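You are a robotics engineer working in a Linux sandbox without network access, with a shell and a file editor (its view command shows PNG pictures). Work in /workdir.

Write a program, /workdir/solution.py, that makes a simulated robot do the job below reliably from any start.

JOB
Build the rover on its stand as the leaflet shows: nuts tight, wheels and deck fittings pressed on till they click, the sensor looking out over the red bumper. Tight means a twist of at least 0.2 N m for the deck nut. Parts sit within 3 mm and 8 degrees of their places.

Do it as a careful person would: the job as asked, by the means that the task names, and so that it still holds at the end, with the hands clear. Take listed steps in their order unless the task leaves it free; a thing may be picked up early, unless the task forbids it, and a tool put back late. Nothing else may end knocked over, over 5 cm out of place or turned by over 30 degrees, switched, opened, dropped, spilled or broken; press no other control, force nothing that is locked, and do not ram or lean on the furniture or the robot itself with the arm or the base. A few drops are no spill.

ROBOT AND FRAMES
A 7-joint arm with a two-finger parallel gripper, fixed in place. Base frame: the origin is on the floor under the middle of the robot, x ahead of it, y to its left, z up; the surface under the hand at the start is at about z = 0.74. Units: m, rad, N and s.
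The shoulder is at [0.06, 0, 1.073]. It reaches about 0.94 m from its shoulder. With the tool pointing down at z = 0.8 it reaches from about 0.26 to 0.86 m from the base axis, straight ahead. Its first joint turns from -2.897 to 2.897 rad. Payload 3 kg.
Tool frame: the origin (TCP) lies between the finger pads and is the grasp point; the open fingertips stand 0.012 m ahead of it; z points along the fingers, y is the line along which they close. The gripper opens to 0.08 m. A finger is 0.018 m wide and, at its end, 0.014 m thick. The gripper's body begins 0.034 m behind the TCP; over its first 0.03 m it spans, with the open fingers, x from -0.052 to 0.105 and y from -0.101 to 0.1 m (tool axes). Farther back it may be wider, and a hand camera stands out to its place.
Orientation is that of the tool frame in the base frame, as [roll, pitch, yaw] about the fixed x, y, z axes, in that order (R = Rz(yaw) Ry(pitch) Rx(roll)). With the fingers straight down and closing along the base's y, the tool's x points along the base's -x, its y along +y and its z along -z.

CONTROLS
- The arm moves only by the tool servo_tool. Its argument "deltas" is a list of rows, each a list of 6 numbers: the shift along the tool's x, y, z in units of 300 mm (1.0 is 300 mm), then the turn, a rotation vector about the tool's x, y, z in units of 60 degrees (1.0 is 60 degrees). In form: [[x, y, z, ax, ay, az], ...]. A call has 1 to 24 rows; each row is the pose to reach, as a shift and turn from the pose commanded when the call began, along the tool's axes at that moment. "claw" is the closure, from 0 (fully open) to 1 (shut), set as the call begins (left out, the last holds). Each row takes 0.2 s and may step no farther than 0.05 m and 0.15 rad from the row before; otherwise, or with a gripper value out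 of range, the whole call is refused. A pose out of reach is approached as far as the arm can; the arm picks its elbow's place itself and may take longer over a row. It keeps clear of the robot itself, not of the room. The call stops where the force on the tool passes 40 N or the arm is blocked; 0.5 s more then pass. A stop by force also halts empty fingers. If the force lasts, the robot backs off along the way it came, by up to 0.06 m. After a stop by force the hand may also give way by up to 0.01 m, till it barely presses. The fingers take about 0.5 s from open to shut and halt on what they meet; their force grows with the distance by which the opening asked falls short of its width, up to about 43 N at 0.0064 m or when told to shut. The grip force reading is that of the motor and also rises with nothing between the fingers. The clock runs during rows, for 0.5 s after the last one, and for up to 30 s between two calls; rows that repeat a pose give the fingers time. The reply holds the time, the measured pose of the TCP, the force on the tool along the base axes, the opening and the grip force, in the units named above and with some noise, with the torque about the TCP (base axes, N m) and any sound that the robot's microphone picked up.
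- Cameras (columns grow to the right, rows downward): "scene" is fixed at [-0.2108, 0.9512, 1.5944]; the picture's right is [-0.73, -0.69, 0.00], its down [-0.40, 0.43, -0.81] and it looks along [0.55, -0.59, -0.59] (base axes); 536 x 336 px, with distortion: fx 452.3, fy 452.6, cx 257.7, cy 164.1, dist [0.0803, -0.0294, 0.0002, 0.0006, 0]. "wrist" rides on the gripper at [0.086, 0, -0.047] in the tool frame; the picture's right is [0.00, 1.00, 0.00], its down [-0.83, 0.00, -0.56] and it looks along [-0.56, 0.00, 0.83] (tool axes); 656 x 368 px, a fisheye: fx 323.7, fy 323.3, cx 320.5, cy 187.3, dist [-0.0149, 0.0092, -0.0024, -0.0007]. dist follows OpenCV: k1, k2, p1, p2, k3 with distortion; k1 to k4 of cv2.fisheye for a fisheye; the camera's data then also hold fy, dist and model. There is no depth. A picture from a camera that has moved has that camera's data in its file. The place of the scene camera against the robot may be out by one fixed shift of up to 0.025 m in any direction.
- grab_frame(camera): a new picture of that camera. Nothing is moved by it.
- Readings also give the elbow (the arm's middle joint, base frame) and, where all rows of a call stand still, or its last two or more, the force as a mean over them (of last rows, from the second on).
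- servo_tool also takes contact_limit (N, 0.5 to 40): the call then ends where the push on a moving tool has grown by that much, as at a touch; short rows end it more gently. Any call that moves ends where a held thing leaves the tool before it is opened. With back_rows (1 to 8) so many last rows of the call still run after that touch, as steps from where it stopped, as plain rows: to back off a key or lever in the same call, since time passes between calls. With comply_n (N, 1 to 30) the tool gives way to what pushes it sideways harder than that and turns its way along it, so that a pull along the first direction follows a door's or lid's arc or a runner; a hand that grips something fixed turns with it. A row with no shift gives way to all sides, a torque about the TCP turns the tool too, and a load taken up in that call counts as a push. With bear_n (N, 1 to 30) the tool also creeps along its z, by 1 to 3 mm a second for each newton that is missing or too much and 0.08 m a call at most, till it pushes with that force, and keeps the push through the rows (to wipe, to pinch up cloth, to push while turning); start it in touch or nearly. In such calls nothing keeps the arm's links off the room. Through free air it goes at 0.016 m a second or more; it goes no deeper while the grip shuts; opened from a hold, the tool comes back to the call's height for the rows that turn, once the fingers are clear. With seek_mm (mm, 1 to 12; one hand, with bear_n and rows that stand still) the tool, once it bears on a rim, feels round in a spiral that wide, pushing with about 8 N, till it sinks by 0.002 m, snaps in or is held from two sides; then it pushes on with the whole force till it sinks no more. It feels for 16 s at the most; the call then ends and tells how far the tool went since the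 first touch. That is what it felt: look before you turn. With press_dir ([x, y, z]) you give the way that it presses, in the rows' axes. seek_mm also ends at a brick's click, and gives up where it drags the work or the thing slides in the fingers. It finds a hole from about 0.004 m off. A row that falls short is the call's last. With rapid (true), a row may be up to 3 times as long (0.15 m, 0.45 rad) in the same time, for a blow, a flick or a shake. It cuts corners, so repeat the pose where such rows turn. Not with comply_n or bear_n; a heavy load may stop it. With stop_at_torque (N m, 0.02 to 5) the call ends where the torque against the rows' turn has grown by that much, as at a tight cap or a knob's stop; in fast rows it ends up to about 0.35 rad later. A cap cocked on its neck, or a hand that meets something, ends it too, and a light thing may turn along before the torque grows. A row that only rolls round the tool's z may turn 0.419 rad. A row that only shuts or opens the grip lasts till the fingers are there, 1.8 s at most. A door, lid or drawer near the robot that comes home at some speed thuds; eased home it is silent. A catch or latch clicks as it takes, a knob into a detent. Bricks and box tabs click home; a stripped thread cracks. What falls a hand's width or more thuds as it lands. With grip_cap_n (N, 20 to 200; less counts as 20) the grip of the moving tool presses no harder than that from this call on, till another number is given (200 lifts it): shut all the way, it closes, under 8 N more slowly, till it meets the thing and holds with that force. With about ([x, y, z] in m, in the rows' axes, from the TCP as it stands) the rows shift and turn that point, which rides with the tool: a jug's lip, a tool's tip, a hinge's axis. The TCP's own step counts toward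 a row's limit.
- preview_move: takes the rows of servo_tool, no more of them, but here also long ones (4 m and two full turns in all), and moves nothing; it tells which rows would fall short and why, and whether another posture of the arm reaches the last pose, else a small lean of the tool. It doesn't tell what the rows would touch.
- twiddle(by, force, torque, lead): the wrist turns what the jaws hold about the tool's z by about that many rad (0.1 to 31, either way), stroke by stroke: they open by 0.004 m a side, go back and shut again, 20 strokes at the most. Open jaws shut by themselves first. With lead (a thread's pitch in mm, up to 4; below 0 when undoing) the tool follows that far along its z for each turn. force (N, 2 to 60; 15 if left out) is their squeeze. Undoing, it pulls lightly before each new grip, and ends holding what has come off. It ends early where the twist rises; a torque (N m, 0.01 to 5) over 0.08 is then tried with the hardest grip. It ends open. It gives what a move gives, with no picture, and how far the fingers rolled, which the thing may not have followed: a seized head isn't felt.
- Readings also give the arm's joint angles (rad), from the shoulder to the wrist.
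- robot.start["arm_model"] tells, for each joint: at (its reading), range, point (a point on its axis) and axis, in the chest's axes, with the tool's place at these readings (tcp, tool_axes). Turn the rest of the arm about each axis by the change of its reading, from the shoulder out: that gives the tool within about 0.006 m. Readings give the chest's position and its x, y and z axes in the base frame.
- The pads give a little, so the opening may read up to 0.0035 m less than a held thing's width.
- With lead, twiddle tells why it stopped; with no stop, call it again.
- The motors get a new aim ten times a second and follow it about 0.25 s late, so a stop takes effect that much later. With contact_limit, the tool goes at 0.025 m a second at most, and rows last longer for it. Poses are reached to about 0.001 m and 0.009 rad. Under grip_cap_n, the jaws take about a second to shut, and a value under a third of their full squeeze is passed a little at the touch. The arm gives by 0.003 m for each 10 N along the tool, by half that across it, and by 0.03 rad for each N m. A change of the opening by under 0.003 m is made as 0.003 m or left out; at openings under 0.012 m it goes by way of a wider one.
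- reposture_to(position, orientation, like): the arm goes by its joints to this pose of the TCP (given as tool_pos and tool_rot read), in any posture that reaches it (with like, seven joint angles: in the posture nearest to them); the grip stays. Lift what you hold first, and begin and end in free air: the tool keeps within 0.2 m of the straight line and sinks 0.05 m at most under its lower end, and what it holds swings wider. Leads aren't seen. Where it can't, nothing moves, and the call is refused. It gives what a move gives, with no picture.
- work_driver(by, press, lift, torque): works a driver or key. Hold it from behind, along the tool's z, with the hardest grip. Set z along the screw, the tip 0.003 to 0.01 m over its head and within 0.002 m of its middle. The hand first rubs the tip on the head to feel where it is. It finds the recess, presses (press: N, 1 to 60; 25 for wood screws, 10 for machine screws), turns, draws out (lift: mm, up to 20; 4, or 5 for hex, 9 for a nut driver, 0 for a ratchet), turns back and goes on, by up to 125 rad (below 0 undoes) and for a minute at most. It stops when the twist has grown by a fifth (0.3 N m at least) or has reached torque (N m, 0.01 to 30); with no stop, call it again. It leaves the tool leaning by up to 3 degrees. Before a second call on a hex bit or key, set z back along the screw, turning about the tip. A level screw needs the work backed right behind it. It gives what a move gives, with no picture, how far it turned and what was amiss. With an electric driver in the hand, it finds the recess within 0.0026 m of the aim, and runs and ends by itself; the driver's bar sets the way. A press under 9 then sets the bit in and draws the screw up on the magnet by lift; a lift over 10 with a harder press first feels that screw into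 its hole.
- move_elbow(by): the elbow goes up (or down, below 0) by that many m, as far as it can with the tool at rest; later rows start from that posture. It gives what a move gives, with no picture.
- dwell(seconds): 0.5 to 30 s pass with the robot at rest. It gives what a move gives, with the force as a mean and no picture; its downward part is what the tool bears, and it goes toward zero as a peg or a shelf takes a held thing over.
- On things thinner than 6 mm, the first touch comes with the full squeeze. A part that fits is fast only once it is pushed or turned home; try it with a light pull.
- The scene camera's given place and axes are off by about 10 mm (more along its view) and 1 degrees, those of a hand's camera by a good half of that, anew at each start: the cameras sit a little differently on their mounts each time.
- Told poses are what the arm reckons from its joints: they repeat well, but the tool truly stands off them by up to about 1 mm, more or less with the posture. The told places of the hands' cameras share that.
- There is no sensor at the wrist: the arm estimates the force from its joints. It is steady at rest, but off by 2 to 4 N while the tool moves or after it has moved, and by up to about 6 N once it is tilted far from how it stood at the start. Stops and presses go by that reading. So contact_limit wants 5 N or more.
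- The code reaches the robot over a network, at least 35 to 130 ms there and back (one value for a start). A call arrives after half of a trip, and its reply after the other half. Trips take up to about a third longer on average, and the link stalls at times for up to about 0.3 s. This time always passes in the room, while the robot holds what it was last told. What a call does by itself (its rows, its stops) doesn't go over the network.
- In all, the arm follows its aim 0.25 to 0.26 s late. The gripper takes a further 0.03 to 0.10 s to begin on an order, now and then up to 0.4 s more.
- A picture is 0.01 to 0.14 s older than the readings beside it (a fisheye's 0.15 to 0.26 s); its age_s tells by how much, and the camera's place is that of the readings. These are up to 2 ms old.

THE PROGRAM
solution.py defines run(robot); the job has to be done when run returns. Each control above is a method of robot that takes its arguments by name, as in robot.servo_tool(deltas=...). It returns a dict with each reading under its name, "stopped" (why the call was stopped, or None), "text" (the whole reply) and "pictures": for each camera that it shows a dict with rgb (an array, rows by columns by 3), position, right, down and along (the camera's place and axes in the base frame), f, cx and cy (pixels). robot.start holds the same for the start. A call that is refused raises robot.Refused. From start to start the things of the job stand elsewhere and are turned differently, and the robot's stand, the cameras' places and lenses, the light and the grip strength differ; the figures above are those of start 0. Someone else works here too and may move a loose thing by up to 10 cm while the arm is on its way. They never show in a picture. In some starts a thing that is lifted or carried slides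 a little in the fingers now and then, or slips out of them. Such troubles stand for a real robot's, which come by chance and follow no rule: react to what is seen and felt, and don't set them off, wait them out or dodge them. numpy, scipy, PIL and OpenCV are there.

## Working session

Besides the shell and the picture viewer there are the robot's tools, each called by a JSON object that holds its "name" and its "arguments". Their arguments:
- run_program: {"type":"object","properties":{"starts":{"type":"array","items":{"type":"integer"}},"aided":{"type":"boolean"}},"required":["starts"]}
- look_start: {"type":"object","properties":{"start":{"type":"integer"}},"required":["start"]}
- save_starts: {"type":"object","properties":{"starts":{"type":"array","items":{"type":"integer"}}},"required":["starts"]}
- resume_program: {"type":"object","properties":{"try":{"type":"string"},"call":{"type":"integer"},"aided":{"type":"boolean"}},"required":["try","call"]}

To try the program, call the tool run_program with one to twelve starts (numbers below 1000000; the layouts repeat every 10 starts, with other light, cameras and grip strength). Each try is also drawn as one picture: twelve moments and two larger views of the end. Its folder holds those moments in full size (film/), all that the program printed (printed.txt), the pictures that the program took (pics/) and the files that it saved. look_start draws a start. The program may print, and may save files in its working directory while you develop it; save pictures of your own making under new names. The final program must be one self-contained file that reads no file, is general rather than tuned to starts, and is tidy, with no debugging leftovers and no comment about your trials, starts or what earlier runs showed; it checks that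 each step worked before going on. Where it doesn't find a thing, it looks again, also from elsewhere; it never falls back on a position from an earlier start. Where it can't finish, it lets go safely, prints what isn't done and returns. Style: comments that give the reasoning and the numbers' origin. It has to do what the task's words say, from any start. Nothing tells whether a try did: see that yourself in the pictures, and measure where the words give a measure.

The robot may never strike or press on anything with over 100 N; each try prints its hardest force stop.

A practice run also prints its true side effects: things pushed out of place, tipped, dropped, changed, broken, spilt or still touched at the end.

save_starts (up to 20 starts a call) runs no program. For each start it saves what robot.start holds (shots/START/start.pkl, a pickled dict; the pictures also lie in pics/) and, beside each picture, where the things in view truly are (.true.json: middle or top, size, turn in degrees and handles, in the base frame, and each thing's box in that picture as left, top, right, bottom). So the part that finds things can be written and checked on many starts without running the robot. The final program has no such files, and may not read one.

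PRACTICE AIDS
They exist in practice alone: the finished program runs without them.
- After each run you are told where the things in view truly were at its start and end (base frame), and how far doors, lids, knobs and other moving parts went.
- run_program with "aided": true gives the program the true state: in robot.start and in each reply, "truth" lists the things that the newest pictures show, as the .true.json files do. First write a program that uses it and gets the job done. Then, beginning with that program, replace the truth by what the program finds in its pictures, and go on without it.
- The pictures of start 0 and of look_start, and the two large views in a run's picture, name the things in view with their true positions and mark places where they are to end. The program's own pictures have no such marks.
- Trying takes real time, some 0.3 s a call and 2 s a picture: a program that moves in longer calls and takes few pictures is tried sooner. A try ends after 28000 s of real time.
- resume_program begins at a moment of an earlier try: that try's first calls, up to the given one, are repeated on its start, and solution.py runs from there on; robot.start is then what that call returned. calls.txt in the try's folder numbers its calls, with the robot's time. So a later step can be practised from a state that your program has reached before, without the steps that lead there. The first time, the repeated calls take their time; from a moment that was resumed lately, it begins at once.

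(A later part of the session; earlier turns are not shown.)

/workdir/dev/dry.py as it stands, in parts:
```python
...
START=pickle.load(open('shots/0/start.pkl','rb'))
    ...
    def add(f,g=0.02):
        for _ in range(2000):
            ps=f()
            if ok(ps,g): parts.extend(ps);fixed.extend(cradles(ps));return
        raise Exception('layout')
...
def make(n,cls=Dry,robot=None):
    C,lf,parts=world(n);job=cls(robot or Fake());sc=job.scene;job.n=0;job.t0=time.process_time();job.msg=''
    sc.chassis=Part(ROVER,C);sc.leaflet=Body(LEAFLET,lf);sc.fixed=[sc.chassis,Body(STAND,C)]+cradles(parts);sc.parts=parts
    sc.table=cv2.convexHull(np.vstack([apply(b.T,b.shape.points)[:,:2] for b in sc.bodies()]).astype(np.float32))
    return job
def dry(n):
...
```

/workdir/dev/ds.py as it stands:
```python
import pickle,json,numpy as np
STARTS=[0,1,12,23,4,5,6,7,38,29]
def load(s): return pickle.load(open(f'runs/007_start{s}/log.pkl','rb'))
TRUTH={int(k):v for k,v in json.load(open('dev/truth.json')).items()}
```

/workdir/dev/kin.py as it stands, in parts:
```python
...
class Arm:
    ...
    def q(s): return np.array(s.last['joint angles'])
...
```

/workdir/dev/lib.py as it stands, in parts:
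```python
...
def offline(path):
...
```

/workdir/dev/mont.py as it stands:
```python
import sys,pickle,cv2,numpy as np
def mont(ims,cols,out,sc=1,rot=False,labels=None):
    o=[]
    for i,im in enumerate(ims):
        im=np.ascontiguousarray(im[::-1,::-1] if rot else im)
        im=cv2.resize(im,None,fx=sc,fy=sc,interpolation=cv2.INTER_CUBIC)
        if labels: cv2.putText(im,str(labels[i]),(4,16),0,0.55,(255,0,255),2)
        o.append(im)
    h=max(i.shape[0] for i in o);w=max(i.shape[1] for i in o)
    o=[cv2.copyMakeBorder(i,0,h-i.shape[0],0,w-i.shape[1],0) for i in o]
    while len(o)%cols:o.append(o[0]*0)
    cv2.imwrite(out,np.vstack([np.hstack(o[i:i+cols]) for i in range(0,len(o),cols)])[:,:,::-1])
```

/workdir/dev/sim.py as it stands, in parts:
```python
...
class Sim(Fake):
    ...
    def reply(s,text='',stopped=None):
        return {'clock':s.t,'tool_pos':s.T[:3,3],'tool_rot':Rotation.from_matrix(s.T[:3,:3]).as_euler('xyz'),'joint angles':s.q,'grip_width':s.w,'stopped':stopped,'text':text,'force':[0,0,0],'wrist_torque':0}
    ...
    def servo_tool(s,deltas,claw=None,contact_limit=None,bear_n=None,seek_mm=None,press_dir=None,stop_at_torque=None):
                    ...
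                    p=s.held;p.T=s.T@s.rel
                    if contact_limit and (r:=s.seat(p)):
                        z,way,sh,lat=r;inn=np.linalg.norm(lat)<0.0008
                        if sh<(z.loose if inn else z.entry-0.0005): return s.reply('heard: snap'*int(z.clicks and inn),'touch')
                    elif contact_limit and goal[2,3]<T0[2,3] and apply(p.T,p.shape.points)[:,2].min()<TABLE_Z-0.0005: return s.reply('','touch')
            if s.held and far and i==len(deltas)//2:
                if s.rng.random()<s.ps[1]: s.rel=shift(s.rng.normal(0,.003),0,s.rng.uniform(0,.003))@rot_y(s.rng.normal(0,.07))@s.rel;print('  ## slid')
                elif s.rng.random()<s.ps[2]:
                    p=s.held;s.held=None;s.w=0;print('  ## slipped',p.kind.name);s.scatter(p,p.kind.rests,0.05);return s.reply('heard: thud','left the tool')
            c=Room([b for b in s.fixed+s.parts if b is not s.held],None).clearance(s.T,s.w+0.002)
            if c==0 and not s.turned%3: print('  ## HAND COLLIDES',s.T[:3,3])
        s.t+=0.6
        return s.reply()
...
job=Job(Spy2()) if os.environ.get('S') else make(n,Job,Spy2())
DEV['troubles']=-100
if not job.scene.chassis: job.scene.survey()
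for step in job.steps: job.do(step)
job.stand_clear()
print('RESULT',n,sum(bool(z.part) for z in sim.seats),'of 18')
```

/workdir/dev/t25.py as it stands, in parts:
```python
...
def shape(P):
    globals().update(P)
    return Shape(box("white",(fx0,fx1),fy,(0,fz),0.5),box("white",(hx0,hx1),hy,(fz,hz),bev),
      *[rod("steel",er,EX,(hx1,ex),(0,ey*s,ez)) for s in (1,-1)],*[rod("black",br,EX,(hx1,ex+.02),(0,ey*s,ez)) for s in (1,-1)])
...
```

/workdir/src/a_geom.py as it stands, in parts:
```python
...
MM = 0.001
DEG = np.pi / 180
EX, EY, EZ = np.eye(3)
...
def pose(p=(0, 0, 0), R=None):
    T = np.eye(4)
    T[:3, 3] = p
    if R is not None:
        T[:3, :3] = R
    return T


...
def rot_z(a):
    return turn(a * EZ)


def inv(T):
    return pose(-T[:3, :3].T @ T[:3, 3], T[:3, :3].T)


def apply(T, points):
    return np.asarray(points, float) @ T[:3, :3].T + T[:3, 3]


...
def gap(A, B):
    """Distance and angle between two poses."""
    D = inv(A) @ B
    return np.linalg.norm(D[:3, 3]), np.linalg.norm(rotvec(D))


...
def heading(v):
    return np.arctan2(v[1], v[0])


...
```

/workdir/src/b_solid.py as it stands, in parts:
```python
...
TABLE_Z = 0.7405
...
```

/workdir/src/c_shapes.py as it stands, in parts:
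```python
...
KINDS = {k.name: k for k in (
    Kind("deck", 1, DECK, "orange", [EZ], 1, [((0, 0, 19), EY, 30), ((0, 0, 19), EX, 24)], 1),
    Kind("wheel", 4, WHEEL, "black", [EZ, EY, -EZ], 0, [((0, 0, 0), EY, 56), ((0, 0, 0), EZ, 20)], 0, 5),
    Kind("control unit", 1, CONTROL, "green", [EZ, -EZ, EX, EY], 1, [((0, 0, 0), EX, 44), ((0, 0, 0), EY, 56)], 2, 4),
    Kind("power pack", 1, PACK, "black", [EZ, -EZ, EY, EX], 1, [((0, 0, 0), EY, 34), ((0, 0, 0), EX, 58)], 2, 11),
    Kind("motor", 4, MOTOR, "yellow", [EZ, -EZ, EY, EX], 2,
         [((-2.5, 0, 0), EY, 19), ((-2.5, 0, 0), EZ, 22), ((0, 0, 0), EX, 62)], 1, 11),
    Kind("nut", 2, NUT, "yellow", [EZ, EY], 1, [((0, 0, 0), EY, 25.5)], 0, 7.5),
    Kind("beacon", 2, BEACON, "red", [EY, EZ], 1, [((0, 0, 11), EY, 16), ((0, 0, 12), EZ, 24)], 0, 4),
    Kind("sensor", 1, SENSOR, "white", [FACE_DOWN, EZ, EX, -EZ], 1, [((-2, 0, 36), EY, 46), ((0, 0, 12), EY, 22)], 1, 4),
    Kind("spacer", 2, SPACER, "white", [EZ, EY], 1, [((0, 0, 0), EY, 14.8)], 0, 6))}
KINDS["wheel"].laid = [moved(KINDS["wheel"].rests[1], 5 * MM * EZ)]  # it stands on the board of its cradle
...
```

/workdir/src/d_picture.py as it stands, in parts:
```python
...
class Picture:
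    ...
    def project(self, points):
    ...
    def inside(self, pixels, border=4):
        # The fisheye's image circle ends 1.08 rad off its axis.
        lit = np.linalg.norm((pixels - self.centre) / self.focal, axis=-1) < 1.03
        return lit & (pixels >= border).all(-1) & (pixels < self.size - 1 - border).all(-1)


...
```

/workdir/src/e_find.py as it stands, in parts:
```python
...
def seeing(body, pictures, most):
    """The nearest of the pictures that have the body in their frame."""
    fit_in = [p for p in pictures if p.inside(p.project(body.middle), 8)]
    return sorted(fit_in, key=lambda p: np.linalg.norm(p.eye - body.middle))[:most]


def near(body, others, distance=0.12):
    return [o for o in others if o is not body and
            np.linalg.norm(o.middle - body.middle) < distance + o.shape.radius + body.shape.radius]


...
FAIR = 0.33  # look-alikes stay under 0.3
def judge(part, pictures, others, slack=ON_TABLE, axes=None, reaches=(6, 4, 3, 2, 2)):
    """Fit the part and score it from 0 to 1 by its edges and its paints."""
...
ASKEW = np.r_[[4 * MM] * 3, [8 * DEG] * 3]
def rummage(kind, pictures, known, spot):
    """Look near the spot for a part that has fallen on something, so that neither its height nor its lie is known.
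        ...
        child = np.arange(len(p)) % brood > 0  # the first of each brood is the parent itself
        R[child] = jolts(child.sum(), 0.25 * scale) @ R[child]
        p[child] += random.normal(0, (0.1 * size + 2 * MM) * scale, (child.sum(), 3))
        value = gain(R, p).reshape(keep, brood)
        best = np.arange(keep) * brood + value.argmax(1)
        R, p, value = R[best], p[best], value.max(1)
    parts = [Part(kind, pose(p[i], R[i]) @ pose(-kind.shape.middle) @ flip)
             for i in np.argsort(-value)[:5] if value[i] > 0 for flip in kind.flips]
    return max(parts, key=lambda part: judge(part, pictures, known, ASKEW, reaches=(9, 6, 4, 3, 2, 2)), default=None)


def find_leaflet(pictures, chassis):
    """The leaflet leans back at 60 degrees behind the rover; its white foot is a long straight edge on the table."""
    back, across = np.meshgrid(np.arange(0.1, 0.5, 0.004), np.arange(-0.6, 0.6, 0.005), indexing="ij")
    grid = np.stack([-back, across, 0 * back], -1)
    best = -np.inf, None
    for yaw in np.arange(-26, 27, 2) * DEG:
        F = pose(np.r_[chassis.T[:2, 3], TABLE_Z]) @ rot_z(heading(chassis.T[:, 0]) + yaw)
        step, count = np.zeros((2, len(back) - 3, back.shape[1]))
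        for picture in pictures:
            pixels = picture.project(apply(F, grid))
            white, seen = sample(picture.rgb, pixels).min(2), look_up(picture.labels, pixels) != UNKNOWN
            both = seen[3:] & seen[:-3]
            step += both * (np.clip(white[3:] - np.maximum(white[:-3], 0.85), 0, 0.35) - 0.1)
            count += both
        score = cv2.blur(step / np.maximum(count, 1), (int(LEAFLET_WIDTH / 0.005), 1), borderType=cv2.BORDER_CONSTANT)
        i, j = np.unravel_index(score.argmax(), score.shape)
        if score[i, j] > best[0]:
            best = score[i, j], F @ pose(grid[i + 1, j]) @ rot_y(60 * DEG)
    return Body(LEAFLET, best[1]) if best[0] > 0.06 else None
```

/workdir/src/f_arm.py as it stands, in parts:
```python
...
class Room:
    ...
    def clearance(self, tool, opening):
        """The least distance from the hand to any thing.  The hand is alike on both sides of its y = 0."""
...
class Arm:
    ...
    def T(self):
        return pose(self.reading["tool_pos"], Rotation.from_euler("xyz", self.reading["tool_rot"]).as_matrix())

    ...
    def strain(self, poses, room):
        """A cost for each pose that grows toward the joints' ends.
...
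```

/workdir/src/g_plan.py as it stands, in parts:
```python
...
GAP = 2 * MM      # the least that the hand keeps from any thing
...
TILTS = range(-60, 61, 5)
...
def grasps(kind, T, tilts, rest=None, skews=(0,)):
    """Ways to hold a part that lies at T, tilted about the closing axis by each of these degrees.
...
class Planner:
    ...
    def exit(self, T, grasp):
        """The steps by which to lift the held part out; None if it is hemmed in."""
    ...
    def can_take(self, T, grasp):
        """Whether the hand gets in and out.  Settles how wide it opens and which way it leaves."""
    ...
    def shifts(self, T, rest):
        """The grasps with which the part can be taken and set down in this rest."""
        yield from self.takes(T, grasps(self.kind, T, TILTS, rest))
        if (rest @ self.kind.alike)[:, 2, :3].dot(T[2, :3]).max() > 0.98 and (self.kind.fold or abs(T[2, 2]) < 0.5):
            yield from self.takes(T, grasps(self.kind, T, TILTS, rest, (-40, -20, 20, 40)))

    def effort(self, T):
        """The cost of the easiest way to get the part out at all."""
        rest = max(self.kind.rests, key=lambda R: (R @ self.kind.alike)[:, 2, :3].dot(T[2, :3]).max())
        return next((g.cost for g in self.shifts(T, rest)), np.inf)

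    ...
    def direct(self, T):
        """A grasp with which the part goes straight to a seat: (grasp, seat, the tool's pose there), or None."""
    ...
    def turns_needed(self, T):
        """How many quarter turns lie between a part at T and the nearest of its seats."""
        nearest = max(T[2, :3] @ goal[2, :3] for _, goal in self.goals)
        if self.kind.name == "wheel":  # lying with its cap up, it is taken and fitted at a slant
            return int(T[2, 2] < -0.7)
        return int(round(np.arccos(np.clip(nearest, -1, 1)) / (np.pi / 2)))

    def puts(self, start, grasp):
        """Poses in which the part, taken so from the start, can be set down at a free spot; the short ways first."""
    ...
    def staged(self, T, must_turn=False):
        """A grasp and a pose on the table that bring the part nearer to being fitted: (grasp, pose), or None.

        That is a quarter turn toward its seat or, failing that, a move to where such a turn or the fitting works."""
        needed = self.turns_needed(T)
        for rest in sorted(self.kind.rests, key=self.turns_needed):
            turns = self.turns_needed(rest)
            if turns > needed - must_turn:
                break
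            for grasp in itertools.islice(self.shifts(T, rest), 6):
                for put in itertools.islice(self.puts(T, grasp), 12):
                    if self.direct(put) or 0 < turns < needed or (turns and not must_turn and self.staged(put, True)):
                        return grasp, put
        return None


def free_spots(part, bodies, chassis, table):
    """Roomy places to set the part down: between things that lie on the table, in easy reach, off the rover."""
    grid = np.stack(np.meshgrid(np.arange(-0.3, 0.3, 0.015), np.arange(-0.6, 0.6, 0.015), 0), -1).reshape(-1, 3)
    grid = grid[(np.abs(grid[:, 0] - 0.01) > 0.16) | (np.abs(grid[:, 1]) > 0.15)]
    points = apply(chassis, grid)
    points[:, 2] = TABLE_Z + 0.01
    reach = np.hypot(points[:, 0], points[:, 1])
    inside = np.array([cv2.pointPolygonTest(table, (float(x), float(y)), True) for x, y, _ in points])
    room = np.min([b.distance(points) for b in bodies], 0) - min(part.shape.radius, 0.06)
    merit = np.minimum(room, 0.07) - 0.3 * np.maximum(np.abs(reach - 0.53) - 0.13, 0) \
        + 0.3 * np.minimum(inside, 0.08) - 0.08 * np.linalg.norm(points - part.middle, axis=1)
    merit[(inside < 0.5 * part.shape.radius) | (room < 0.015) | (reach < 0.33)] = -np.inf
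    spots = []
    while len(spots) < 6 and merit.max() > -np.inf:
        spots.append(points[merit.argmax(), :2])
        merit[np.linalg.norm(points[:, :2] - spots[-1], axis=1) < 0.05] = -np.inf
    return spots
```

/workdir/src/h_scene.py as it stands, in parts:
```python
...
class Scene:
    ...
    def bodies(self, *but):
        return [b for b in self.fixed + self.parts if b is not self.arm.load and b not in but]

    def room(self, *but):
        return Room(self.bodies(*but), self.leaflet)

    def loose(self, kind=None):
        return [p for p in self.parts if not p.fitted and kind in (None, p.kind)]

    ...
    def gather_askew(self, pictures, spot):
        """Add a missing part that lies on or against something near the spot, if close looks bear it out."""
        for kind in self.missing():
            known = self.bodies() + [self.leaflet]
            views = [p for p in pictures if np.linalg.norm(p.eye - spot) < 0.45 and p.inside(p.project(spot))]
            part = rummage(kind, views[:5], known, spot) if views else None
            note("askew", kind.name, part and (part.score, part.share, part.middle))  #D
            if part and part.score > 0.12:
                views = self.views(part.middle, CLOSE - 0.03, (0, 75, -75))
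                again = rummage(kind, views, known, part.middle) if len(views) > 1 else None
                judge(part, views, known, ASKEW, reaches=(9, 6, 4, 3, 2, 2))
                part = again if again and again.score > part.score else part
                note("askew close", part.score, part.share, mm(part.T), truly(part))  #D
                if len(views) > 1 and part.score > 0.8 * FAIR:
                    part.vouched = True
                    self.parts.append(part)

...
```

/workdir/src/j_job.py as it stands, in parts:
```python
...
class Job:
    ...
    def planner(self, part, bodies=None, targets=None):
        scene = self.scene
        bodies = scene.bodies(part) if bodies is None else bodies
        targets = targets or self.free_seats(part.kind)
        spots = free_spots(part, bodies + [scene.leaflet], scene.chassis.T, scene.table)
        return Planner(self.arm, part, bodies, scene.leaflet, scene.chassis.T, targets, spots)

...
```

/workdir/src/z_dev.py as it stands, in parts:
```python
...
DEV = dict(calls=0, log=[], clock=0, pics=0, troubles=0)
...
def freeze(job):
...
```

```bash
cd /workdir && export OMP_NUM_THREADS=1 && python3 - <<'E'
p='src/g_plan.py';s=open(p).read()
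old=s[s.index("        needed = self.turns_needed(T)\n        for rest in sorted"):s.index("def free_spots")]
new='''        needed, tried = self.turns_needed(T), set()
        for rest in sorted(self.kind.rests, key=self.turns_needed):
            turns = self.turns_needed(rest)
            if turns > needed - must_turn:
                break
            for grasp in itertools.islice(self.shifts(T, rest), 6 if must_turn else 16):
                for put in itertools.islice(self.puts(T, grasp), 12 if must_turn else None):
                    key = tuple(np.round(put[:3, 2 * (not self.kind.fold):].ravel(), 2) + 0.0)
                    if key not in tried and (self.direct(put) or 0 < turns < needed or
                                             (turns and not must_turn and self.staged(put, True))):
                        return grasp, put
                    tried.add(key)
        return None


'''
s=s.replace(old,new)
s=s.replace("while len(spots) < 6 and","while len(spots) < 8 and")
open(p,'w').write(s)
E
cat > dev/t34.py <<'E'
import sys; FN,KN=sys.argv[1:3]; sys.argv=['x']
exec(open('dev/lib.py').read())
job=offline(FN);sc=job.scene
for part in sc.loose(KINDS[KN]):
    pl=job.planner(part);T=part.T;t=time.time()
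    r=pl.staged(T);print(time.time()-t, r and (r[0].cost,apply(inv(sc.chassis.T),r[1][:3,3]),r[1][:3,2]))
E
timeout 280 python3 dev/t34.py v/fail7.pkl beacon; (V=1 timeout 250 python3 dev/dry.py 7 > v/dry7.log 2>&1 &) ; timeout 500 python3 dev/sim.py 3 0.1 0.1 0.15 > v/sim3.log 2>&1; grep -E "##|TROUBLE|RESULT|Error|Traceback|askew|no way" v/sim3.log | cut -c1-200 | head -40; tail -3 v/sim3.log | cut -c1-200; cat v/dry7.log | cut -c1-200
```

```text
4.80116868019104 (np.float64(0.7312053078549539), array([ 0.093, -0.214, -0.046]), array([-0.5  ,  0.866,  0.   ]))
  ## moved motor
[0 t77 c35] TROUBLE the motor is not where it was
  ## slipped motor
[0 t119 c50] TROUBLE the arm was stopped on its way
  ## slipped spacer
[0 t222 c87] TROUBLE the arm was stopped on its way
  ## slipped spacer
[0 t246 c98] TROUBLE the arm was stopped on its way
Trying again, because there is no way to take a spacer.
[0 t264 c114] TROUBLE there is no way to take a spacer
Trying again, because there is no way to take a spacer.
[0 t273 c129] TROUBLE there is no way to take a spacer
Trying again, because there is no way to take a spacer.
[0 t282 c147] TROUBLE there is no way to take a spacer
Trying again, because there is no way to take a spacer.
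[0 t291 c162] TROUBLE there is no way to take a spacer
Trying again, because there is no way to take a spacer.
[0 t300 c176] TROUBLE there is no way to take a spacer
Trying again, because there is no way to take a spacer.
[0 t310 c193] TROUBLE there is no way to take a spacer
Trying again, because there is no way to take a spacer.
[0 t319 c208] TROUBLE there is no way to take a spacer
Trying again, because there is no way to take a spacer.
[0 t328 c224] TROUBLE there is no way to take a spacer
Trying again, because there is no way to take a spacer.
[0 t337 c237] TROUBLE there is no way to take a spacer
Trying again, because there is no way to take a spacer.
[0 t346 c251] TROUBLE there is no way to take a spacer
Trying again, because there is no way to take a spacer.
[0 t356 c265] TROUBLE there is no way to take a spacer
Trying again, because there is no way to take a spacer.
[0 t365 c279] TROUBLE there is no way to take a spacer
Trying again, because there is no way to take a spacer.
[0 t374 c299] TROUBLE there is no way to take a spacer
Trying again, because there is no way to take a spacer.
[0 t383 c315] TROUBLE there is no way to take a spacer
Trying again, because there is no way to take a spacer.
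[0 t392 c330] TROUBLE there is no way to take a spacer
Trying again, because there is no way to take a spacer.
[0 t402 c346] TROUBLE there is no way to take a spacer
  File "src/j_job.py", line 140, in do
    raise Stuck(f"a {step[0].kind.name} could not be fitted")
Stuck: a spacer could not be fitted
layout 7
    MOVE sensor at [-131.   13.] r0.84 lean 5 op+16 w22 cost 5.7 -> [ 74. 256.] lean 5 t4.4 z [53, 82, 82, 65, 40, 40, 32, 32, 32, 33] [10]
    MOVE power pack at [ -96. -168.] r0.82 lean 10 op+16 w58 cost 2.3 -> [  75. -225.] lean 10 t2.4 z [33, 33, 33, 33, 33] [12]
    MOVE motor at [ -40. -253.] r0.80 lean 5 op+16 w62 cost 3.0 -> [  62. -173.] lean 5 t2.0 z [33, 33, 33, 33] [20]
    MOVE nut at [127. -36.] r0.58 lean 45 op+16 w26 cost 4.6 -> [  90. -165.] lean 45 t1.6 z [33, 33, 33] [35]
    MOVE wheel at [-121. -340.] r0.90 lean 45 op+16 w20 cost 5.3 -> [  90. -195.] lean 0 t3.0 z [34, 33, 33, 33, 33, 33] [44]
    MOVE control unit at [149.  31.] r0.55 lean 25 op+16 w44 cost 3.6 -> [ 120. -225.] lean 25 t4.2 z [54, 97, 107, 103, 103, 87, 53, 33, 33] [48]
    MOVE beacon at [140. 122.] r0.57 lean 0 op+16 w16 cost 0.7 -> [  93. -214.] lean 0 t5.6 z [41, 73, 103, 103, 103, 118, 114, 82, 48, 33, 33] [56]
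    MOVE beacon at [  90. -225.] r0.67 lean 35 op+16 w16 cost 7.2 -> [  90. -210.] lean 55 t5.6 z [33, 41, 41, 51, 64, 63, 62, 61, 47, 37, 31] [59]
    MOVE beacon at [-128.  459.] r0.94 lean 40 op+16 w16 cost 5.7 -> [  98. -233.] lean 40 t9.2 z [34, 36, 33, 32, 31, 31, 31, 39, 64, 89, 101, 112, 124, 124, 101, 68, 53, 32, 32, 33] [71]
    MOVE beacon at [  90. -225.] r0.67 lean 35 op+16 w16 cost 4.8 -> [  90. -210.] lean 55 t3.4 z [32, 37, 35, 34, 34, 35, 30] [73]
    MOVE sensor at [ 90. 240.] r0.65 lean 30 op+16 w46 cost 4.8 -> [ 75. 196.] lean 56 t3.2 z [30, 31, 36, 31, 29, 30, 33] [79]
done 7 bad 0 takes 29 simt 397 cpu 82 maxtravelcpu 3.4 carry rows 476 z pct [ 33.  47.  89. 124. 126.]
```

```bash
cd /workdir && export OMP_NUM_THREADS=1 && python3 - <<'E'
p='dev/sim.py';s=open(p).read()
s=s.replace("DEV['troubles']=-100","""DEV['troubles']=-100
DEV['model']={k:START[k] for k in ("arm_model", "chest position", "chest axes")}
_n2=note
def note(*a):
    _n2(*a)
    if a[0]=='TROUBLE' and 'no way' in str(a[1]):
        job.hand.grasp=None;pickle.dump(freeze(job),open('v/simfail%d.pkl'%n,'wb'));DEV['nw']=DEV.get('nw',0)+1
        if DEV['nw']>1: print('RESULT stuck');sys.exit()""")
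s=s.replace("return s.reply('heard: thud','left the tool')","return s.reply('heard: thud; left the tool','left the tool')")
open(p,'w').write(s)
E
timeout 500 python3 dev/sim.py 3 0.1 0.1 0.15 > v/sim3.log 2>&1; tail -2 v/sim3.log | cut -c1-200;  timeout 280 python3 dev/t33.py v/simfail3.pkl spacer
```

```text
[0 t273 c119] TROUBLE there is no way to take a spacer
RESULT stuck
part [-0.094 -0.047 -0.043] [0.439 0.62  0.752] [-0. -0.  1.] needed 0
spots [array([  45., -195.]), array([  15., -240.]), array([  90., -225.]), array([-45., 240.]), array([ -45., -225.]), array([-15., 195.]), array([-105., -195.]), array([ -45., -285.])]
 rest 0
 rest 1
part [-0.036 -0.131 -0.046] [0.339 0.638 0.748] [-0.779 -0.627  0.   ] needed 1
spots [array([  30., -165.]), array([  60., -210.]), array([ -30., -165.]), array([  -0., -210.]), array([  30., -255.]), array([ -60., -210.]), array([ -30., -255.]), array([ -90., -165.])]
 rest 0
 rest 1
```

```bash
cd /workdir && export OMP_NUM_THREADS=1 && cat > dev/t35.py <<'E'
import sys; FN,KN=sys.argv[1:3]; sys.argv=['x']
exec(open('dev/lib.py').read())
job=offline(FN);sc=job.scene
for b in sc.bodies()+[sc.leaflet]: print(getattr(b,'kind',None) and b.kind.name, np.round(apply(inv(sc.chassis.T),b.middle)*1000))
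print(sc.chassis.T, apply(inv(sc.chassis.T),sc.leaflet.T[:3,3]))
for part in sc.loose(KINDS[KN]):
    pl=job.planner(part);T=part.T
    for rest in part.kind.rests:
        G=grasps(part.kind,T,TILTS,rest)
        st=pl.strain([T@g.hold for g in G])
        cl=np.array([pl.room.clearance(T@g.hold,g.width+0.007) for g in G])
        ok=[g for g,s,c in zip(G,st,cl) if s<np.inf and c>=GAP]
        print(len(G),'reach',(st<np.inf).sum(),'clear',(cl>=GAP).sum(),'both',len(ok),'take',sum(pl.can_take(T,g) for g in ok[:100]))
E
timeout 280 python3 dev/t35.py v/simfail3.pkl spacer
```

```text
chassis [ 0.  0. 15.]
None [ -0.   0. -32.]
None [-95. 345. -49.]
None [  4. 358. -49.]
None [ -25. -383.  -49.]
None [  66. -341.  -49.]
deck [ 86. 180. -44.]
wheel [-95. 346. -21.]
wheel [  4. 358. -21.]
wheel [ -25. -383.  -21.]
wheel [  66. -342.  -21.]
control unit [ 49. 440. -43.]
power pack [ 0.  0. 10.]
motor [-39.  48.  11.]
motor [ 39. -48.  11.]
nut [130. -76. -47.]
nut [-155.  217.  -47.]
beacon [ 130. -143.  -46.]
beacon [111. 314. -46.]
sensor [-64. 132. -44.]
motor [-39. -48.  11.]
motor [39. 48. 11.]
spacer [-94. -47. -43.]
spacer [ -36. -131.  -46.]
None [-327.   -5.   80.]
[[-0.708  0.707  0.     0.406]
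 [-0.707 -0.708  0.     0.52 ]
 [ 0.     0.     1.     0.794]
 [ 0.     0.     0.     1.   ]] [-0.248 -0.005 -0.054]
1824 reach 1225 clear 177 both 0 take 0
144 reach 48 clear 30 both 0 take 0
14 reach 0 clear 0 both 0 take 0
150 reach 88 clear 0 both 0 take 0
```

```bash
cd /workdir && export OMP_NUM_THREADS=1 && python3 - <<'E'
p='src/c_shapes.py';s=open(p).read()
s=s.replace('''[((0, 0, 0), EY, 25.5)], 0, 7.5),''','''[((0, 0, 0), EY, 25.5), ((0, 0, 0), EZ, 14)], 0, 7.5),''')
s=s.replace('''[((0, 0, 0), EY, 14.8)], 0, 6))}''','''[((0, 0, 0), EY, 14.8), ((0, 0, 0), EZ, 22)], 0, 6))}''')
open(p,'w').write(s)
E
for r in 100 103 105 107 109; do echo $r; grep -E "TROUBLE|SLID" runs/015_start$r/log.txt | cut -c1-120; ls runs/015_start$r/p*.pkl | wc -l; done; ls runs/015_start100/p*.pkl | xargs -n1 basename | tr '\n' ' '
```

```text
100
[70 t146 c31] SLID
[127 t253 c35] SLID
[153 t299 c39] SLID
[179 t346 c41] SLID
[250 t881 c47] SLID
[264 t908 c49] SLID
[282 t945 c51] SLID
[337 t1049 c63] SLID
[349 t1074 c66] TROUBLE the arm was stopped on its way
[482 t1335 c92] TROUBLE a beacon is nowhere to be seen
[574 t1511 c107] TROUBLE a beacon is nowhere to be seen
[665 t1685 c121] TROUBLE a beacon is nowhere to be seen
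[756 t1856 c136] TROUBLE a beacon is nowhere to be seen
[848 t2027 c150] TROUBLE a beacon is nowhere to be seen
[939 t2198 c163] TROUBLE a beacon is nowhere to be seen
[1030 t2362 c176] TROUBLE a beacon is nowhere to be seen
382
103
[31 t79 c28] TROUBLE the power pack is not squarely in the fingers
[116 t255 c40] TROUBLE the arm was stopped on its way
[137 t302 c45] TROUBLE the motor did not find its seat
[175 t380 c52] SLID
[335 t973 c76] SLID
[379 t1062 c83] SLID
[464 t1231 c103] TROUBLE the sensor did not come along
108
105
[33 t84 c30] SLID
[51 t132 c45] SLID
[140 t306 c50] SLID
[318 t1110 c77] SLID
94
107
[66 t153 c46] SLID
[93 t201 c48] SLID
[190 t369 c55] SLID
[218 t609 c64] SLID
[231 t631 c67] SLID
[343 t979 c82] SLID
[364 t1030 c91] SLID
[443 t1185 c121] SLID
[466 t1234 c124] TROUBLE the sensor is not where it was
104
109
[46 t115 c35] SLID
[73 t157 c36] TROUBLE the arm was stopped on its way
[85 t181 c42] TROUBLE the motor is not where it was
[166 t330 c49] TROUBLE the arm was stopped on its way
[332 t1042 c93] SLID
[345 t1064 c94] SLID
[394 t1184 c214] SLID
[435 t1263 c223] SLID
[494 t1396 c237] TROUBLE the arm was stopped on its way
[532 t1468 c246] TROUBLE the sensor is not where it was
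[548 t1508 c250] SLID
[556 t1520 c251] TROUBLE the sensor is not where it was
[581 t1576 c268] TROUBLE the sensor is not where it was
135
p0002.pkl p0004.pkl p0006.pkl p0008.pkl p0010.pkl p0012.pkl p0014.pkl p0016.pkl p0018.pkl p0020.pkl p0022.pkl p0025.pkl p0030.pkl p0038.pkl p0043.pkl p0051.pkl p0056.pkl p0061.pkl p0064.pkl p0070.pkl p0075.pkl p0080.pkl p0086.pkl p0091.pkl p0094.pkl p0100.pkl p0105.pkl p0108.pkl p0113.pkl p0121.pkl p0127.pkl p0132.pkl p0135.pkl p0140.pkl p0145.pkl p0148.pkl p0153.pkl p0161.pkl p0166.pkl p0171.pkl p0174.pkl p0179.pkl p0184.pkl p0187.pkl p0192.pkl p0208.pkl p0210.pkl p0212.pkl p0214.pkl p0216.pkl p0219.pkl p0224.pkl p0240.pkl p0242.pkl p0245.pkl p0250.pkl p0255.pkl p0258.pkl p0264.pkl p0273.pkl p0277.pkl p0282.pkl p0287.pkl p0290.pkl p0296.pkl p0302.pkl p0305.pkl p0310.pkl p0318.pkl p0323.pkl p0329.pkl p0332.pkl p0337.pkl p0345.pkl p0353.pkl p0355.pkl p0357.pkl p0359.pkl p0361.pkl p0363.pkl p0365.pkl p0367.pkl p0369.pkl p0371.pkl p0373.pkl p0375.pkl p0377.pkl p0380.pkl p0382.pkl p0384.pkl p0386.pkl p0388.pkl p0390.pkl p0392.pkl p0394.pkl p0396.pkl p0398.pkl p0400.pkl p0405.pkl p0414.pkl p0420.pkl p0429.pkl p0434.pkl p0440.pkl p0443.pkl p0445.pkl p0447.pkl p0449.pkl p0451.pkl p0453.pkl p0455.pkl p0457.pkl p0459.pkl p0461.pkl p0464.pkl p0466.pkl p0468.pkl p0470.pkl p0472.pkl p0474.pkl p0476.pkl p0478.pkl p0480.pkl p0482.pkl p0485.pkl p0487.pkl p0490.pkl p0493.pkl p0495.pkl p0497.pkl p0499.pkl p0501.pkl p0503.pkl p0505.pkl p0507.pkl p0509.pkl p0511.pkl p0514.pkl p0516.pkl p0518.pkl p0520.pkl p0522.pkl p0524.pkl p0526.pkl p0528.pkl p0530.pkl p0532.pkl p0535.pkl p0537.pkl p0539.pkl p0541.pkl p0543.pkl p0545.pkl p0547.pkl p0549.pkl p0551.pkl p0553.pkl p0556.pkl p0558.pkl p0560.pkl p0562.pkl p0564.pkl p0566.pkl p0568.pkl p0570.pkl p0572.pkl p0574.pkl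 p0577.pkl p0579.pkl p0581.pkl p0584.pkl p0586.pkl p0588.pkl p0590.pkl p0592.pkl p0594.pkl p0596.pkl p0598.pkl p0600.pkl p0602.pkl p0605.pkl p0607.pkl p0609.pkl p0611.pkl p0613.pkl p0615.pkl p0617.pkl p0619.pkl p0621.pkl p0623.pkl p0626.pkl p0628.pkl p0630.pkl p0632.pkl p0634.pkl p0636.pkl p0638.pkl p0640.pkl p0642.pkl p0644.pkl p0647.pkl p0649.pkl p0651.pkl p0653.pkl p0655.pkl p0657.pkl p0659.pkl p0661.pkl p0663.pkl p0665.pkl p0668.pkl p0670.pkl p0672.pkl p0675.pkl p0677.pkl p0679.pkl p0681.pkl p0683.pkl p0685.pkl p0687.pkl p0689.pkl p0691.pkl p0693.pkl p0696.pkl p0698.pkl p0700.pkl p0702.pkl p0704.pkl p0706.pkl p0708.pkl p0710.pkl p0712.pkl p0714.pkl p0717.pkl p0719.pkl p0721.pkl p0723.pkl p0725.pkl p0727.pkl p0729.pkl p0731.pkl p0733.pkl p0735.pkl p0738.pkl p0740.pkl p0742.pkl p0744.pkl p0746.pkl p0748.pkl p0750.pkl p0752.pkl p0754.pkl p0756.pkl p0759.pkl p0761.pkl p0764.pkl p0767.pkl p0769.pkl p0771.pkl p0773.pkl p0775.pkl p0777.pkl p0779.pkl p0781.pkl p0783.pkl p0785.pkl p0788.pkl p0790.pkl p0792.pkl p0794.pkl p0796.pkl p0798.pkl p0800.pkl p0802.pkl p0804.pkl p0806.pkl p0809.pkl p0811.pkl p0813.pkl p0815.pkl p0817.pkl p0819.pkl p0821.pkl p0823.pkl p0825.pkl p0827.pkl p0830.pkl p0832.pkl p0834.pkl p0836.pkl p0838.pkl p0840.pkl p0842.pkl p0844.pkl p0846.pkl p0848.pkl p0851.pkl p0853.pkl p0855.pkl p0858.pkl p0860.pkl p0862.pkl p0864.pkl p0866.pkl p0868.pkl p0870.pkl p0872.pkl p0874.pkl p0876.pkl p0879.pkl p0881.pkl p0883.pkl p0885.pkl p0887.pkl p0889.pkl p0891.pkl p0893.pkl p0895.pkl p0897.pkl p0900.pkl p0902.pkl p0904.pkl p0906.pkl p0908.pkl p0910.pkl p0912.pkl p0914.pkl p0916.pkl p0918.pkl p0921.pkl p0923.pkl p0925.pkl p0927.pkl p0929.pkl p0931.pkl p0933.pkl p0935.pkl p0937.pkl p0939.pkl p0942.pkl p0944.pkl p0946.pkl p0949.pkl p0951.pkl p0953.pkl p0955.pkl p0957.pkl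 p0959.pkl p0961.pkl p0963.pkl p0965.pkl p0967.pkl p0970.pkl p0972.pkl p0974.pkl p0976.pkl p0978.pkl p0980.pkl p0982.pkl p0984.pkl p0986.pkl p0988.pkl p0991.pkl p0993.pkl p0995.pkl p0997.pkl p0999.pkl p1001.pkl p1003.pkl p1005.pkl p1007.pkl p1009.pkl p1012.pkl p1014.pkl p1016.pkl p1018.pkl p1020.pkl p1022.pkl p1024.pkl p1026.pkl p1028.pkl p1030.pkl 
```

```bash
cd /workdir && export OMP_NUM_THREADS=1 && cat > dev/t36.py <<'E'
import sys; sys.argv=['x']
exec(open('dev/lib.py').read())
fs=[f for f in sorted(glob.glob('runs/015_start100/p*.pkl')) if 443<=int(f[-8:-4])<=574]
J=[offline(f) for f in fs];job=J[-1];sc=job.scene
P=[j.pic for j in J]
c=sc.chassis.middle
for f,p in zip(fs,P): print(f[-8:-4],np.round(apply(inv(sc.chassis.T),p.eye)*1000),bool(p.inside(p.project(c))),end='; ')
print()
views=seeing(sc.chassis,P,40)
pick=[]
for p in views:
    if all(np.linalg.norm(p.eye-q.eye)>0.1 for q in pick): pick.append(p)
pick=pick[:3];print([np.round(apply(inv(sc.chassis.T),p.eye)*1000) for p in pick])
mont([np.clip(p.rgb*120,0,255).astype(np.uint8) for p in pick],2,'v/a.png')
for part in list(sc.parts):
    if part.kind.name in('deck',):continue
    known=[b for b in sc.bodies() if b is not part]+[sc.leaflet]
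    t=time.time();r=rummage(part.kind,pick,known,c)
    print(part.kind.name,part.fitted,np.round(apply(inv(sc.chassis.T),part.middle)*1000),'->',r and (round(r.score,2),round(r.share,2),np.round((r.middle-part.middle)*1000,1),round(min(gap(r.T,part.T@S)[1] for S in part.kind.alike)/DEG)),round(time.time()-t,1))
for k in KINDS.values():
    r=rummage(k,pick,sc.bodies()+[sc.leaflet],c);print('none missing',k.name,r and (round(r.score,2),round(r.share,2),np.round(apply(inv(sc.chassis.T),r.middle)*1000)))
E
timeout 400 python3 dev/t36.py 2>&1 | cut -c1-1500
```

```text
0443 [ 105. -315.  198.] False; 0445 [-130. -249.  168.] False; 0447 [ 121. -110.  199.] False; 0449 [-113. -113.  198.] False; 0451 [152.  87. 198.] True; 0453 [-91.  79. 199.] True; 0455 [219. 285. 293.] False; 0457 [-66. 262. 199.] True; 0459 [217. 420. 200.] True; 0461 [-49. 440. 199.] False; 0464 [ 216. -374.  201.] False; 0466 [  21. -398.  167.] False; 0468 [ 219. -189.  196.] True; 0470 [ -42. -217.  198.] True; 0472 [216. -21. 198.] True; 0474 [-49. -39. 200.] True; 0476 [216. 112. 293.] True; 0478 [-67. 136. 199.] False; 0480 [150. 313. 200.] False; 0482 [-92. 322. 198.] False; 0485 [-16. 339. 192.] False; 0487 [-40. 438. 193.] True; 0490 [-92. 270. 193.] False; 0493 [ 105. -315.  199.] False; 0495 [-131. -249.  167.] False; 0497 [ 121. -112.  200.] False; 0499 [-113. -112.  198.] False; 0501 [152.  86. 198.] True; 0503 [-91.  79. 198.] True; 0505 [219. 284. 292.] True; 0507 [-66. 263. 200.] True; 0509 [218. 419. 199.] True; 0511 [-49. 438. 200.] False; 0514 [ 217. -373.  198.] False; 0516 [  21. -398.  166.] False; 0518 [ 219. -191.  199.] True; 0520 [ -42. -216.  199.] True; 0522 [218. -22. 199.] True; 0524 [-50. -41. 199.] True; 0526 [217. 113. 293.] True; 0528 [-67. 138. 197.] False; 0530 [149.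 313. 200.] False; 0532 [-91. 320. 199.] False; 0535 [ 107. -313.  197.] False; 0537 [-131. -249.  168.] False; 0539 [ 122. -113.  197.] False; 0541 [-112. -112.  198.] False; 0543 [152.  86. 198.] True; 0545 [-90.  80. 200.] True; 0547 [220. 285. 292.] True; 0549 [-66. 26
[array([-50., -41., 199.]), array([-91.,  79., 198.]), array([152.,  86., 198.])]
wheel True [-58.  66.  11.] -> (np.float64(0.51), np.float64(0.74), array([ 0.5,  2.2, -0. ]), 178) 6.9
wheel True [-58. -66.  11.] -> (np.float64(0.15), np.float64(0.38), array([ -0. ,  10.7, -19.4]), 6) 5.1
wheel True [ 58. -66.  11.] -> (np.float64(0.07), np.float64(0.3), array([-12.9,  15.4, -20.6]), 56) 4.8
wheel True [58. 66. 11.] -> (np.float64(0.54), np.float64(0.69), array([ 1.4,  1.6, -0.3]), 178) 4.4
control unit True [-0. -0. 37.] -> (np.float64(0.38), np.float64(0.88), array([0.8, 0.9, 1. ]), 0) 3.5
power pack True [-0. -0. 10.] -> (np.float64(0.37), np.float64(0.57), array([-51.4, -44.2,  -6.1]), 159) 3.6
motor True [-39. -48.  11.] -> (np.float64(0.08), np.float64(0.55), array([-40.7, -59.5,  -2.5]), 164) 4.1
motor True [-39.  48.  11.] -> (np.float64(0.06), np.float64(0.48), array([-46.5,  43.1,  13.8]), 94) 3.8
motor True [ 39. -48.  11.] -> (np.float64(0.08), np.float64(0.55), array([ 37.5, -61.7,  -2.7]), 157) 4.4
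motor True [39. 48. 11.] -> (np.float64(0.0), np.float64(0.33), array([48.3, 45.9,  7.7]), 162) 4.3
nut True [-52.  -0.  33.] -> (np.float64(0.34), np.float64(0.72), array([0.5, 1.6, 1. ]), 4) 3.4
beacon True [ 95. -38.  38.] -> (np.float64(0.32), np.float64(0.98), array([0.3, 0.6, 0.2]), 4) 2.8
sensor False [  67. -284.  -45.] -> (np.float64(0.0), np.float64(0.18), array([ 171. , -229.3,   80.4]), 139) 4.2
spacer True [52.  0. 11.] -> (np.float64(0.31), np.float64(0.46), array([-11.5,  62.7,  46.2]), 48) 3.4
spacer True [-52.   0.  11.] -> (np.float64(0.31), np.float64(0.46), array([-115.5,   65.7,   46.4]), 48) 2.8
nut True [52. -0. 33.] -> (np.float64(0.12), np.float64(0.53), array([1. , 1.5, 0.7]), 10) 3.3
none missing deck (np.float64(0.01), np.float64(0.11), array([  2., -25.,  21.]))
none missing wheel (np.float64(0.09), np.float64(0.29), array([-58.,  45.,   1.]))
none missing control unit None
none missing power pack (np.float64(0.37), np.float64(0.57), array([50., 46.,  3.]))
none missing motor (np.float64(0.08), np.float64(0.55), array([-0., 13.,  8.]))
none missing nut (np.float64(0.19), np.float64(0.32), array([-9.,  2., 31.]))
none missing beacon None
none missing sensor (np.float64(0.0), np.float64(0.18), array([-110.,  -60.,   36.]))
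none missing spacer (np.float64(0.31), np.float64(0.46), array([ 65., -62.,  57.]))
```

View /workdir/v/a.png

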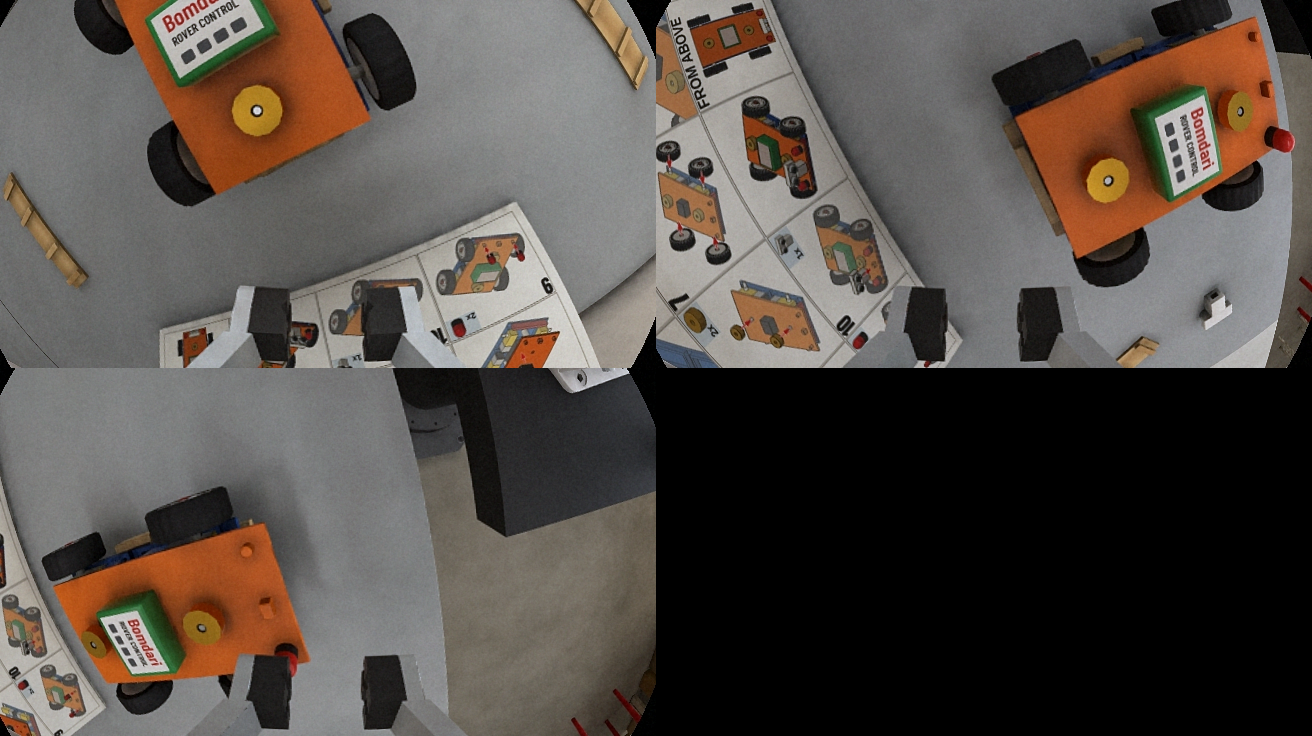

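```bash
cd /workdir && export OMP_NUM_THREADS=1 && python3 - <<'E'
p='src/e_find.py';s=open(p).read()
old=s[s.index("    return max(parts, key=lambda part: judge(part, pictures, known, ASKEW"):s.index("def find_leaflet")]
new='''    for part in parts:
        judge(part, pictures, known, ASKEW, reaches=(9, 6, 4, 3, 2, 2))
    return max((part for part in parts if rests_on(part, known)), key=lambda part: part.score, default=None)


def rests_on(part, known):
    """Whether the part touches the table or a body, and is not sunk in one."""
    points = apply(part.T, part.shape.points)
    distance = np.min([points[:, 2] - TABLE_Z] + [b.distance(points) for b in near(part, known, 0.01)], 0)
    return distance.min() < 4 * MM and np.mean(distance < -2 * MM) < 0.2


'''
s=s.replace(old,new)
open(p,'w').write(s)
E
cat > dev/mc.py <<'E'
import sys; SEED,DUR=int(sys.argv[1]),float(sys.argv[2]); sys.argv=['x']
exec(open('dev/dry.py').read())
def stage(n,i):
    job=make(n);sc=job.scene
    for step in job.steps[:i]:
        for z,p in zip(step,sc.loose(step[0].kind)): p.T=sc.chassis.T@z.T;p.fitted=True;z.part=p
    return job
if __name__=='__main__' and DUR:
  rng=np.random.default_rng(SEED);t0=time.time();out=[]
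  while time.time()-t0<DUR:
    n=int(rng.integers(10));i=int(rng.choice([0,1,1,1,1,2,2,4,4,5,5,5,5,6,7,7,7,8,8]))
    job=stage(n,i);sc=job.scene;kind=job.steps[i][0].kind;part=sc.loose(kind)[0];C=sc.chassis.T
    for _ in range(200):
        r=int(rng.integers(len(kind.fallen)+len(kind.laid)));rest=(kind.rests)[min(r,len(kind.rests)-1)]
        x,y,a=rng.uniform(-.18,.2),rng.uniform(-.17,.17),rng.uniform(0,360)
        T=pose([*apply(C,[x,y,0])[:2],0])@rot_z(heading(C[:,0])+a*DEG)@rest
        P=apply(T,part.shape.points)
        if min(b.distance(P).min() for b in sc.bodies(part)+[sc.leaflet])>0.001 and not (abs(x)<0.08 and abs(y)<0.04):break
    part.T=T;t=time.time()
    e=job.planner(part).effort(T)
    e2=e if e<np.inf else job.planner(part,[b for b in sc.bodies(part) if b not in sc.loose()]).effort(T)
    out.append((n,i,kind.name,r,x,y,a,e,e2,T,time.time()-t))
    if len(out)%20==0: pickle.dump(out,open(f'v/mc{SEED}.pkl','wb'))
  pickle.dump(out,open(f'v/mc{SEED}.pkl','wb'))
E
timeout 200 python3 dev/mc.py 1 40; python3 -c "
import pickle
o=pickle.load(open('v/mc1.pkl','rb'));print(len(o),sum(r[8]==float('inf') for r in o))"; timeout 400 python3 dev/t36.py 2>&1 | tail -26| cut -c1-200
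```

```text
33 5
[array([-50., -41., 199.]), array([-91.,  79., 198.]), array([152.,  86., 198.])]
wheel True [-58.  66.  11.] -> (np.float64(0.51), np.float64(0.74), array([ 0.5,  2.2, -0. ]), 178) 5.3
wheel True [-58. -66.  11.] -> (np.float64(0.15), np.float64(0.38), array([ -0. ,  10.7, -19.4]), 6) 3.4
wheel True [ 58. -66.  11.] -> (np.float64(0.07), np.float64(0.3), array([-12.9,  15.4, -20.6]), 56) 3.5
wheel True [58. 66. 11.] -> (np.float64(0.54), np.float64(0.69), array([ 1.4,  1.6, -0.3]), 178) 3.9
control unit True [-0. -0. 37.] -> (np.float64(0.38), np.float64(0.88), array([0.8, 0.9, 1. ]), 0) 3.5
power pack True [-0. -0. 10.] -> None 3.3
motor True [-39. -48.  11.] -> None 3.5
motor True [-39.  48.  11.] -> (np.float64(0.0), np.float64(0.0), array([-10. ,  25.7,  -9.1]), 158) 3.7
motor True [ 39. -48.  11.] -> None 4.4
motor True [39. 48. 11.] -> None 3.8
nut True [-52.  -0.  33.] -> (np.float64(0.34), np.float64(0.72), array([0.5, 1.6, 1. ]), 4) 4.0
beacon True [ 95. -38.  38.] -> (np.float64(0.32), np.float64(0.98), array([0.3, 0.6, 0.2]), 4) 3.4
sensor False [  67. -284.  -45.] -> None 4.1
spacer True [52.  0. 11.] -> (np.float64(0.2), np.float64(0.29), array([-22.2,  73.3,  37.2]), 63) 3.5
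spacer True [-52.   0.  11.] -> (np.float64(0.2), np.float64(0.29), array([-126.2,   76.2,   37.4]), 63) 3.5
nut True [52. -0. 33.] -> (np.float64(0.12), np.float64(0.53), array([1. , 1.5, 0.7]), 10) 3.8
none missing deck (np.float64(0.01), np.float64(0.11), array([  2., -25.,  21.]))
none missing wheel None
none missing control unit None
none missing power pack None
none missing motor None
none missing nut None
none missing beacon None
none missing sensor None
none missing spacer (np.float64(0.2), np.float64(0.29), array([ 76., -73.,  48.]))
```

```bash
cd /workdir && export OMP_NUM_THREADS=1 && python3 - <<'E'
p='src/h_scene.py';s=open(p).read()
s=s.replace("if len(views) > 1 and part.score > 0.8 * FAIR:","if len(views) > 1 and part.score > (0.15 if part.share > 0.7 else 0.8 * FAIR):")
open(p,'w').write(s)
E
(SEED=5 timeout 560 python3 dev/sim.py 8 0.05 0.1 0.15 > v/sim8.log 2>&1 &); SEED=1 timeout 560 python3 dev/sim.py 1 0.05 0.1 0.15 > v/sim1.log 2>&1; sleep 20; for n in 1 8; do grep -E "##|TROUBLE|RESULT|Error|Traceback|askew|no way" v/sim$n.log | cut -c1-200 | head -40; tail -3 v/sim$n.log | cut -c1-200; done
```

```text
  ## slid
[0 t49 c31] TROUBLE the power pack did not find its seat
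  ## slipped power pack
[0 t49 c32] TROUBLE the part slipped out
  ## slipped motor
[0 t135 c57] TROUBLE the part slipped out
  ## slipped motor
[0 t173 c68] TROUBLE the part slipped out
  ## slipped motor
[0 t192 c77] TROUBLE the part slipped out
  ## slipped nut
[0 t405 c155] TROUBLE the part slipped out
RESULT 1 18 of 18
[0 t754 c254]    short -0.1365 [-0.37  1.55 -0.  ] [ 0.  0. -0.]
[0 t754 c254]    short -0.1365 [-0.37  1.55 -0.  ] [ 0.  0. -0.]
RESULT 1 18 of 18
  ## slid
[0 t29 c17] TROUBLE the power pack did not find its seat
  ## slid
  ## slipped spacer
[0 t175 c66] TROUBLE the part slipped out
  ## slid
  ## HAND COLLIDES [0.406 0.52  0.847]
  ## HAND COLLIDES [0.406 0.52  0.845]
  ## HAND COLLIDES [0.406 0.52  0.843]
  ## HAND COLLIDES [0.406 0.52  0.841]
  ## HAND COLLIDES [0.406 0.52  0.839]
  ## HAND COLLIDES [0.406 0.52  0.839]
  ## slid
RESULT 8 17 of 18
[0 t548 c164]    short 1.104 [-2.64 -0.07 -0.  ] [-0.  0.  0.]
[0 t548 c164]    short 1.104 [-2.64 -0.07 -0.  ] [-0.  0.  0.]
RESULT 8 17 of 18
```

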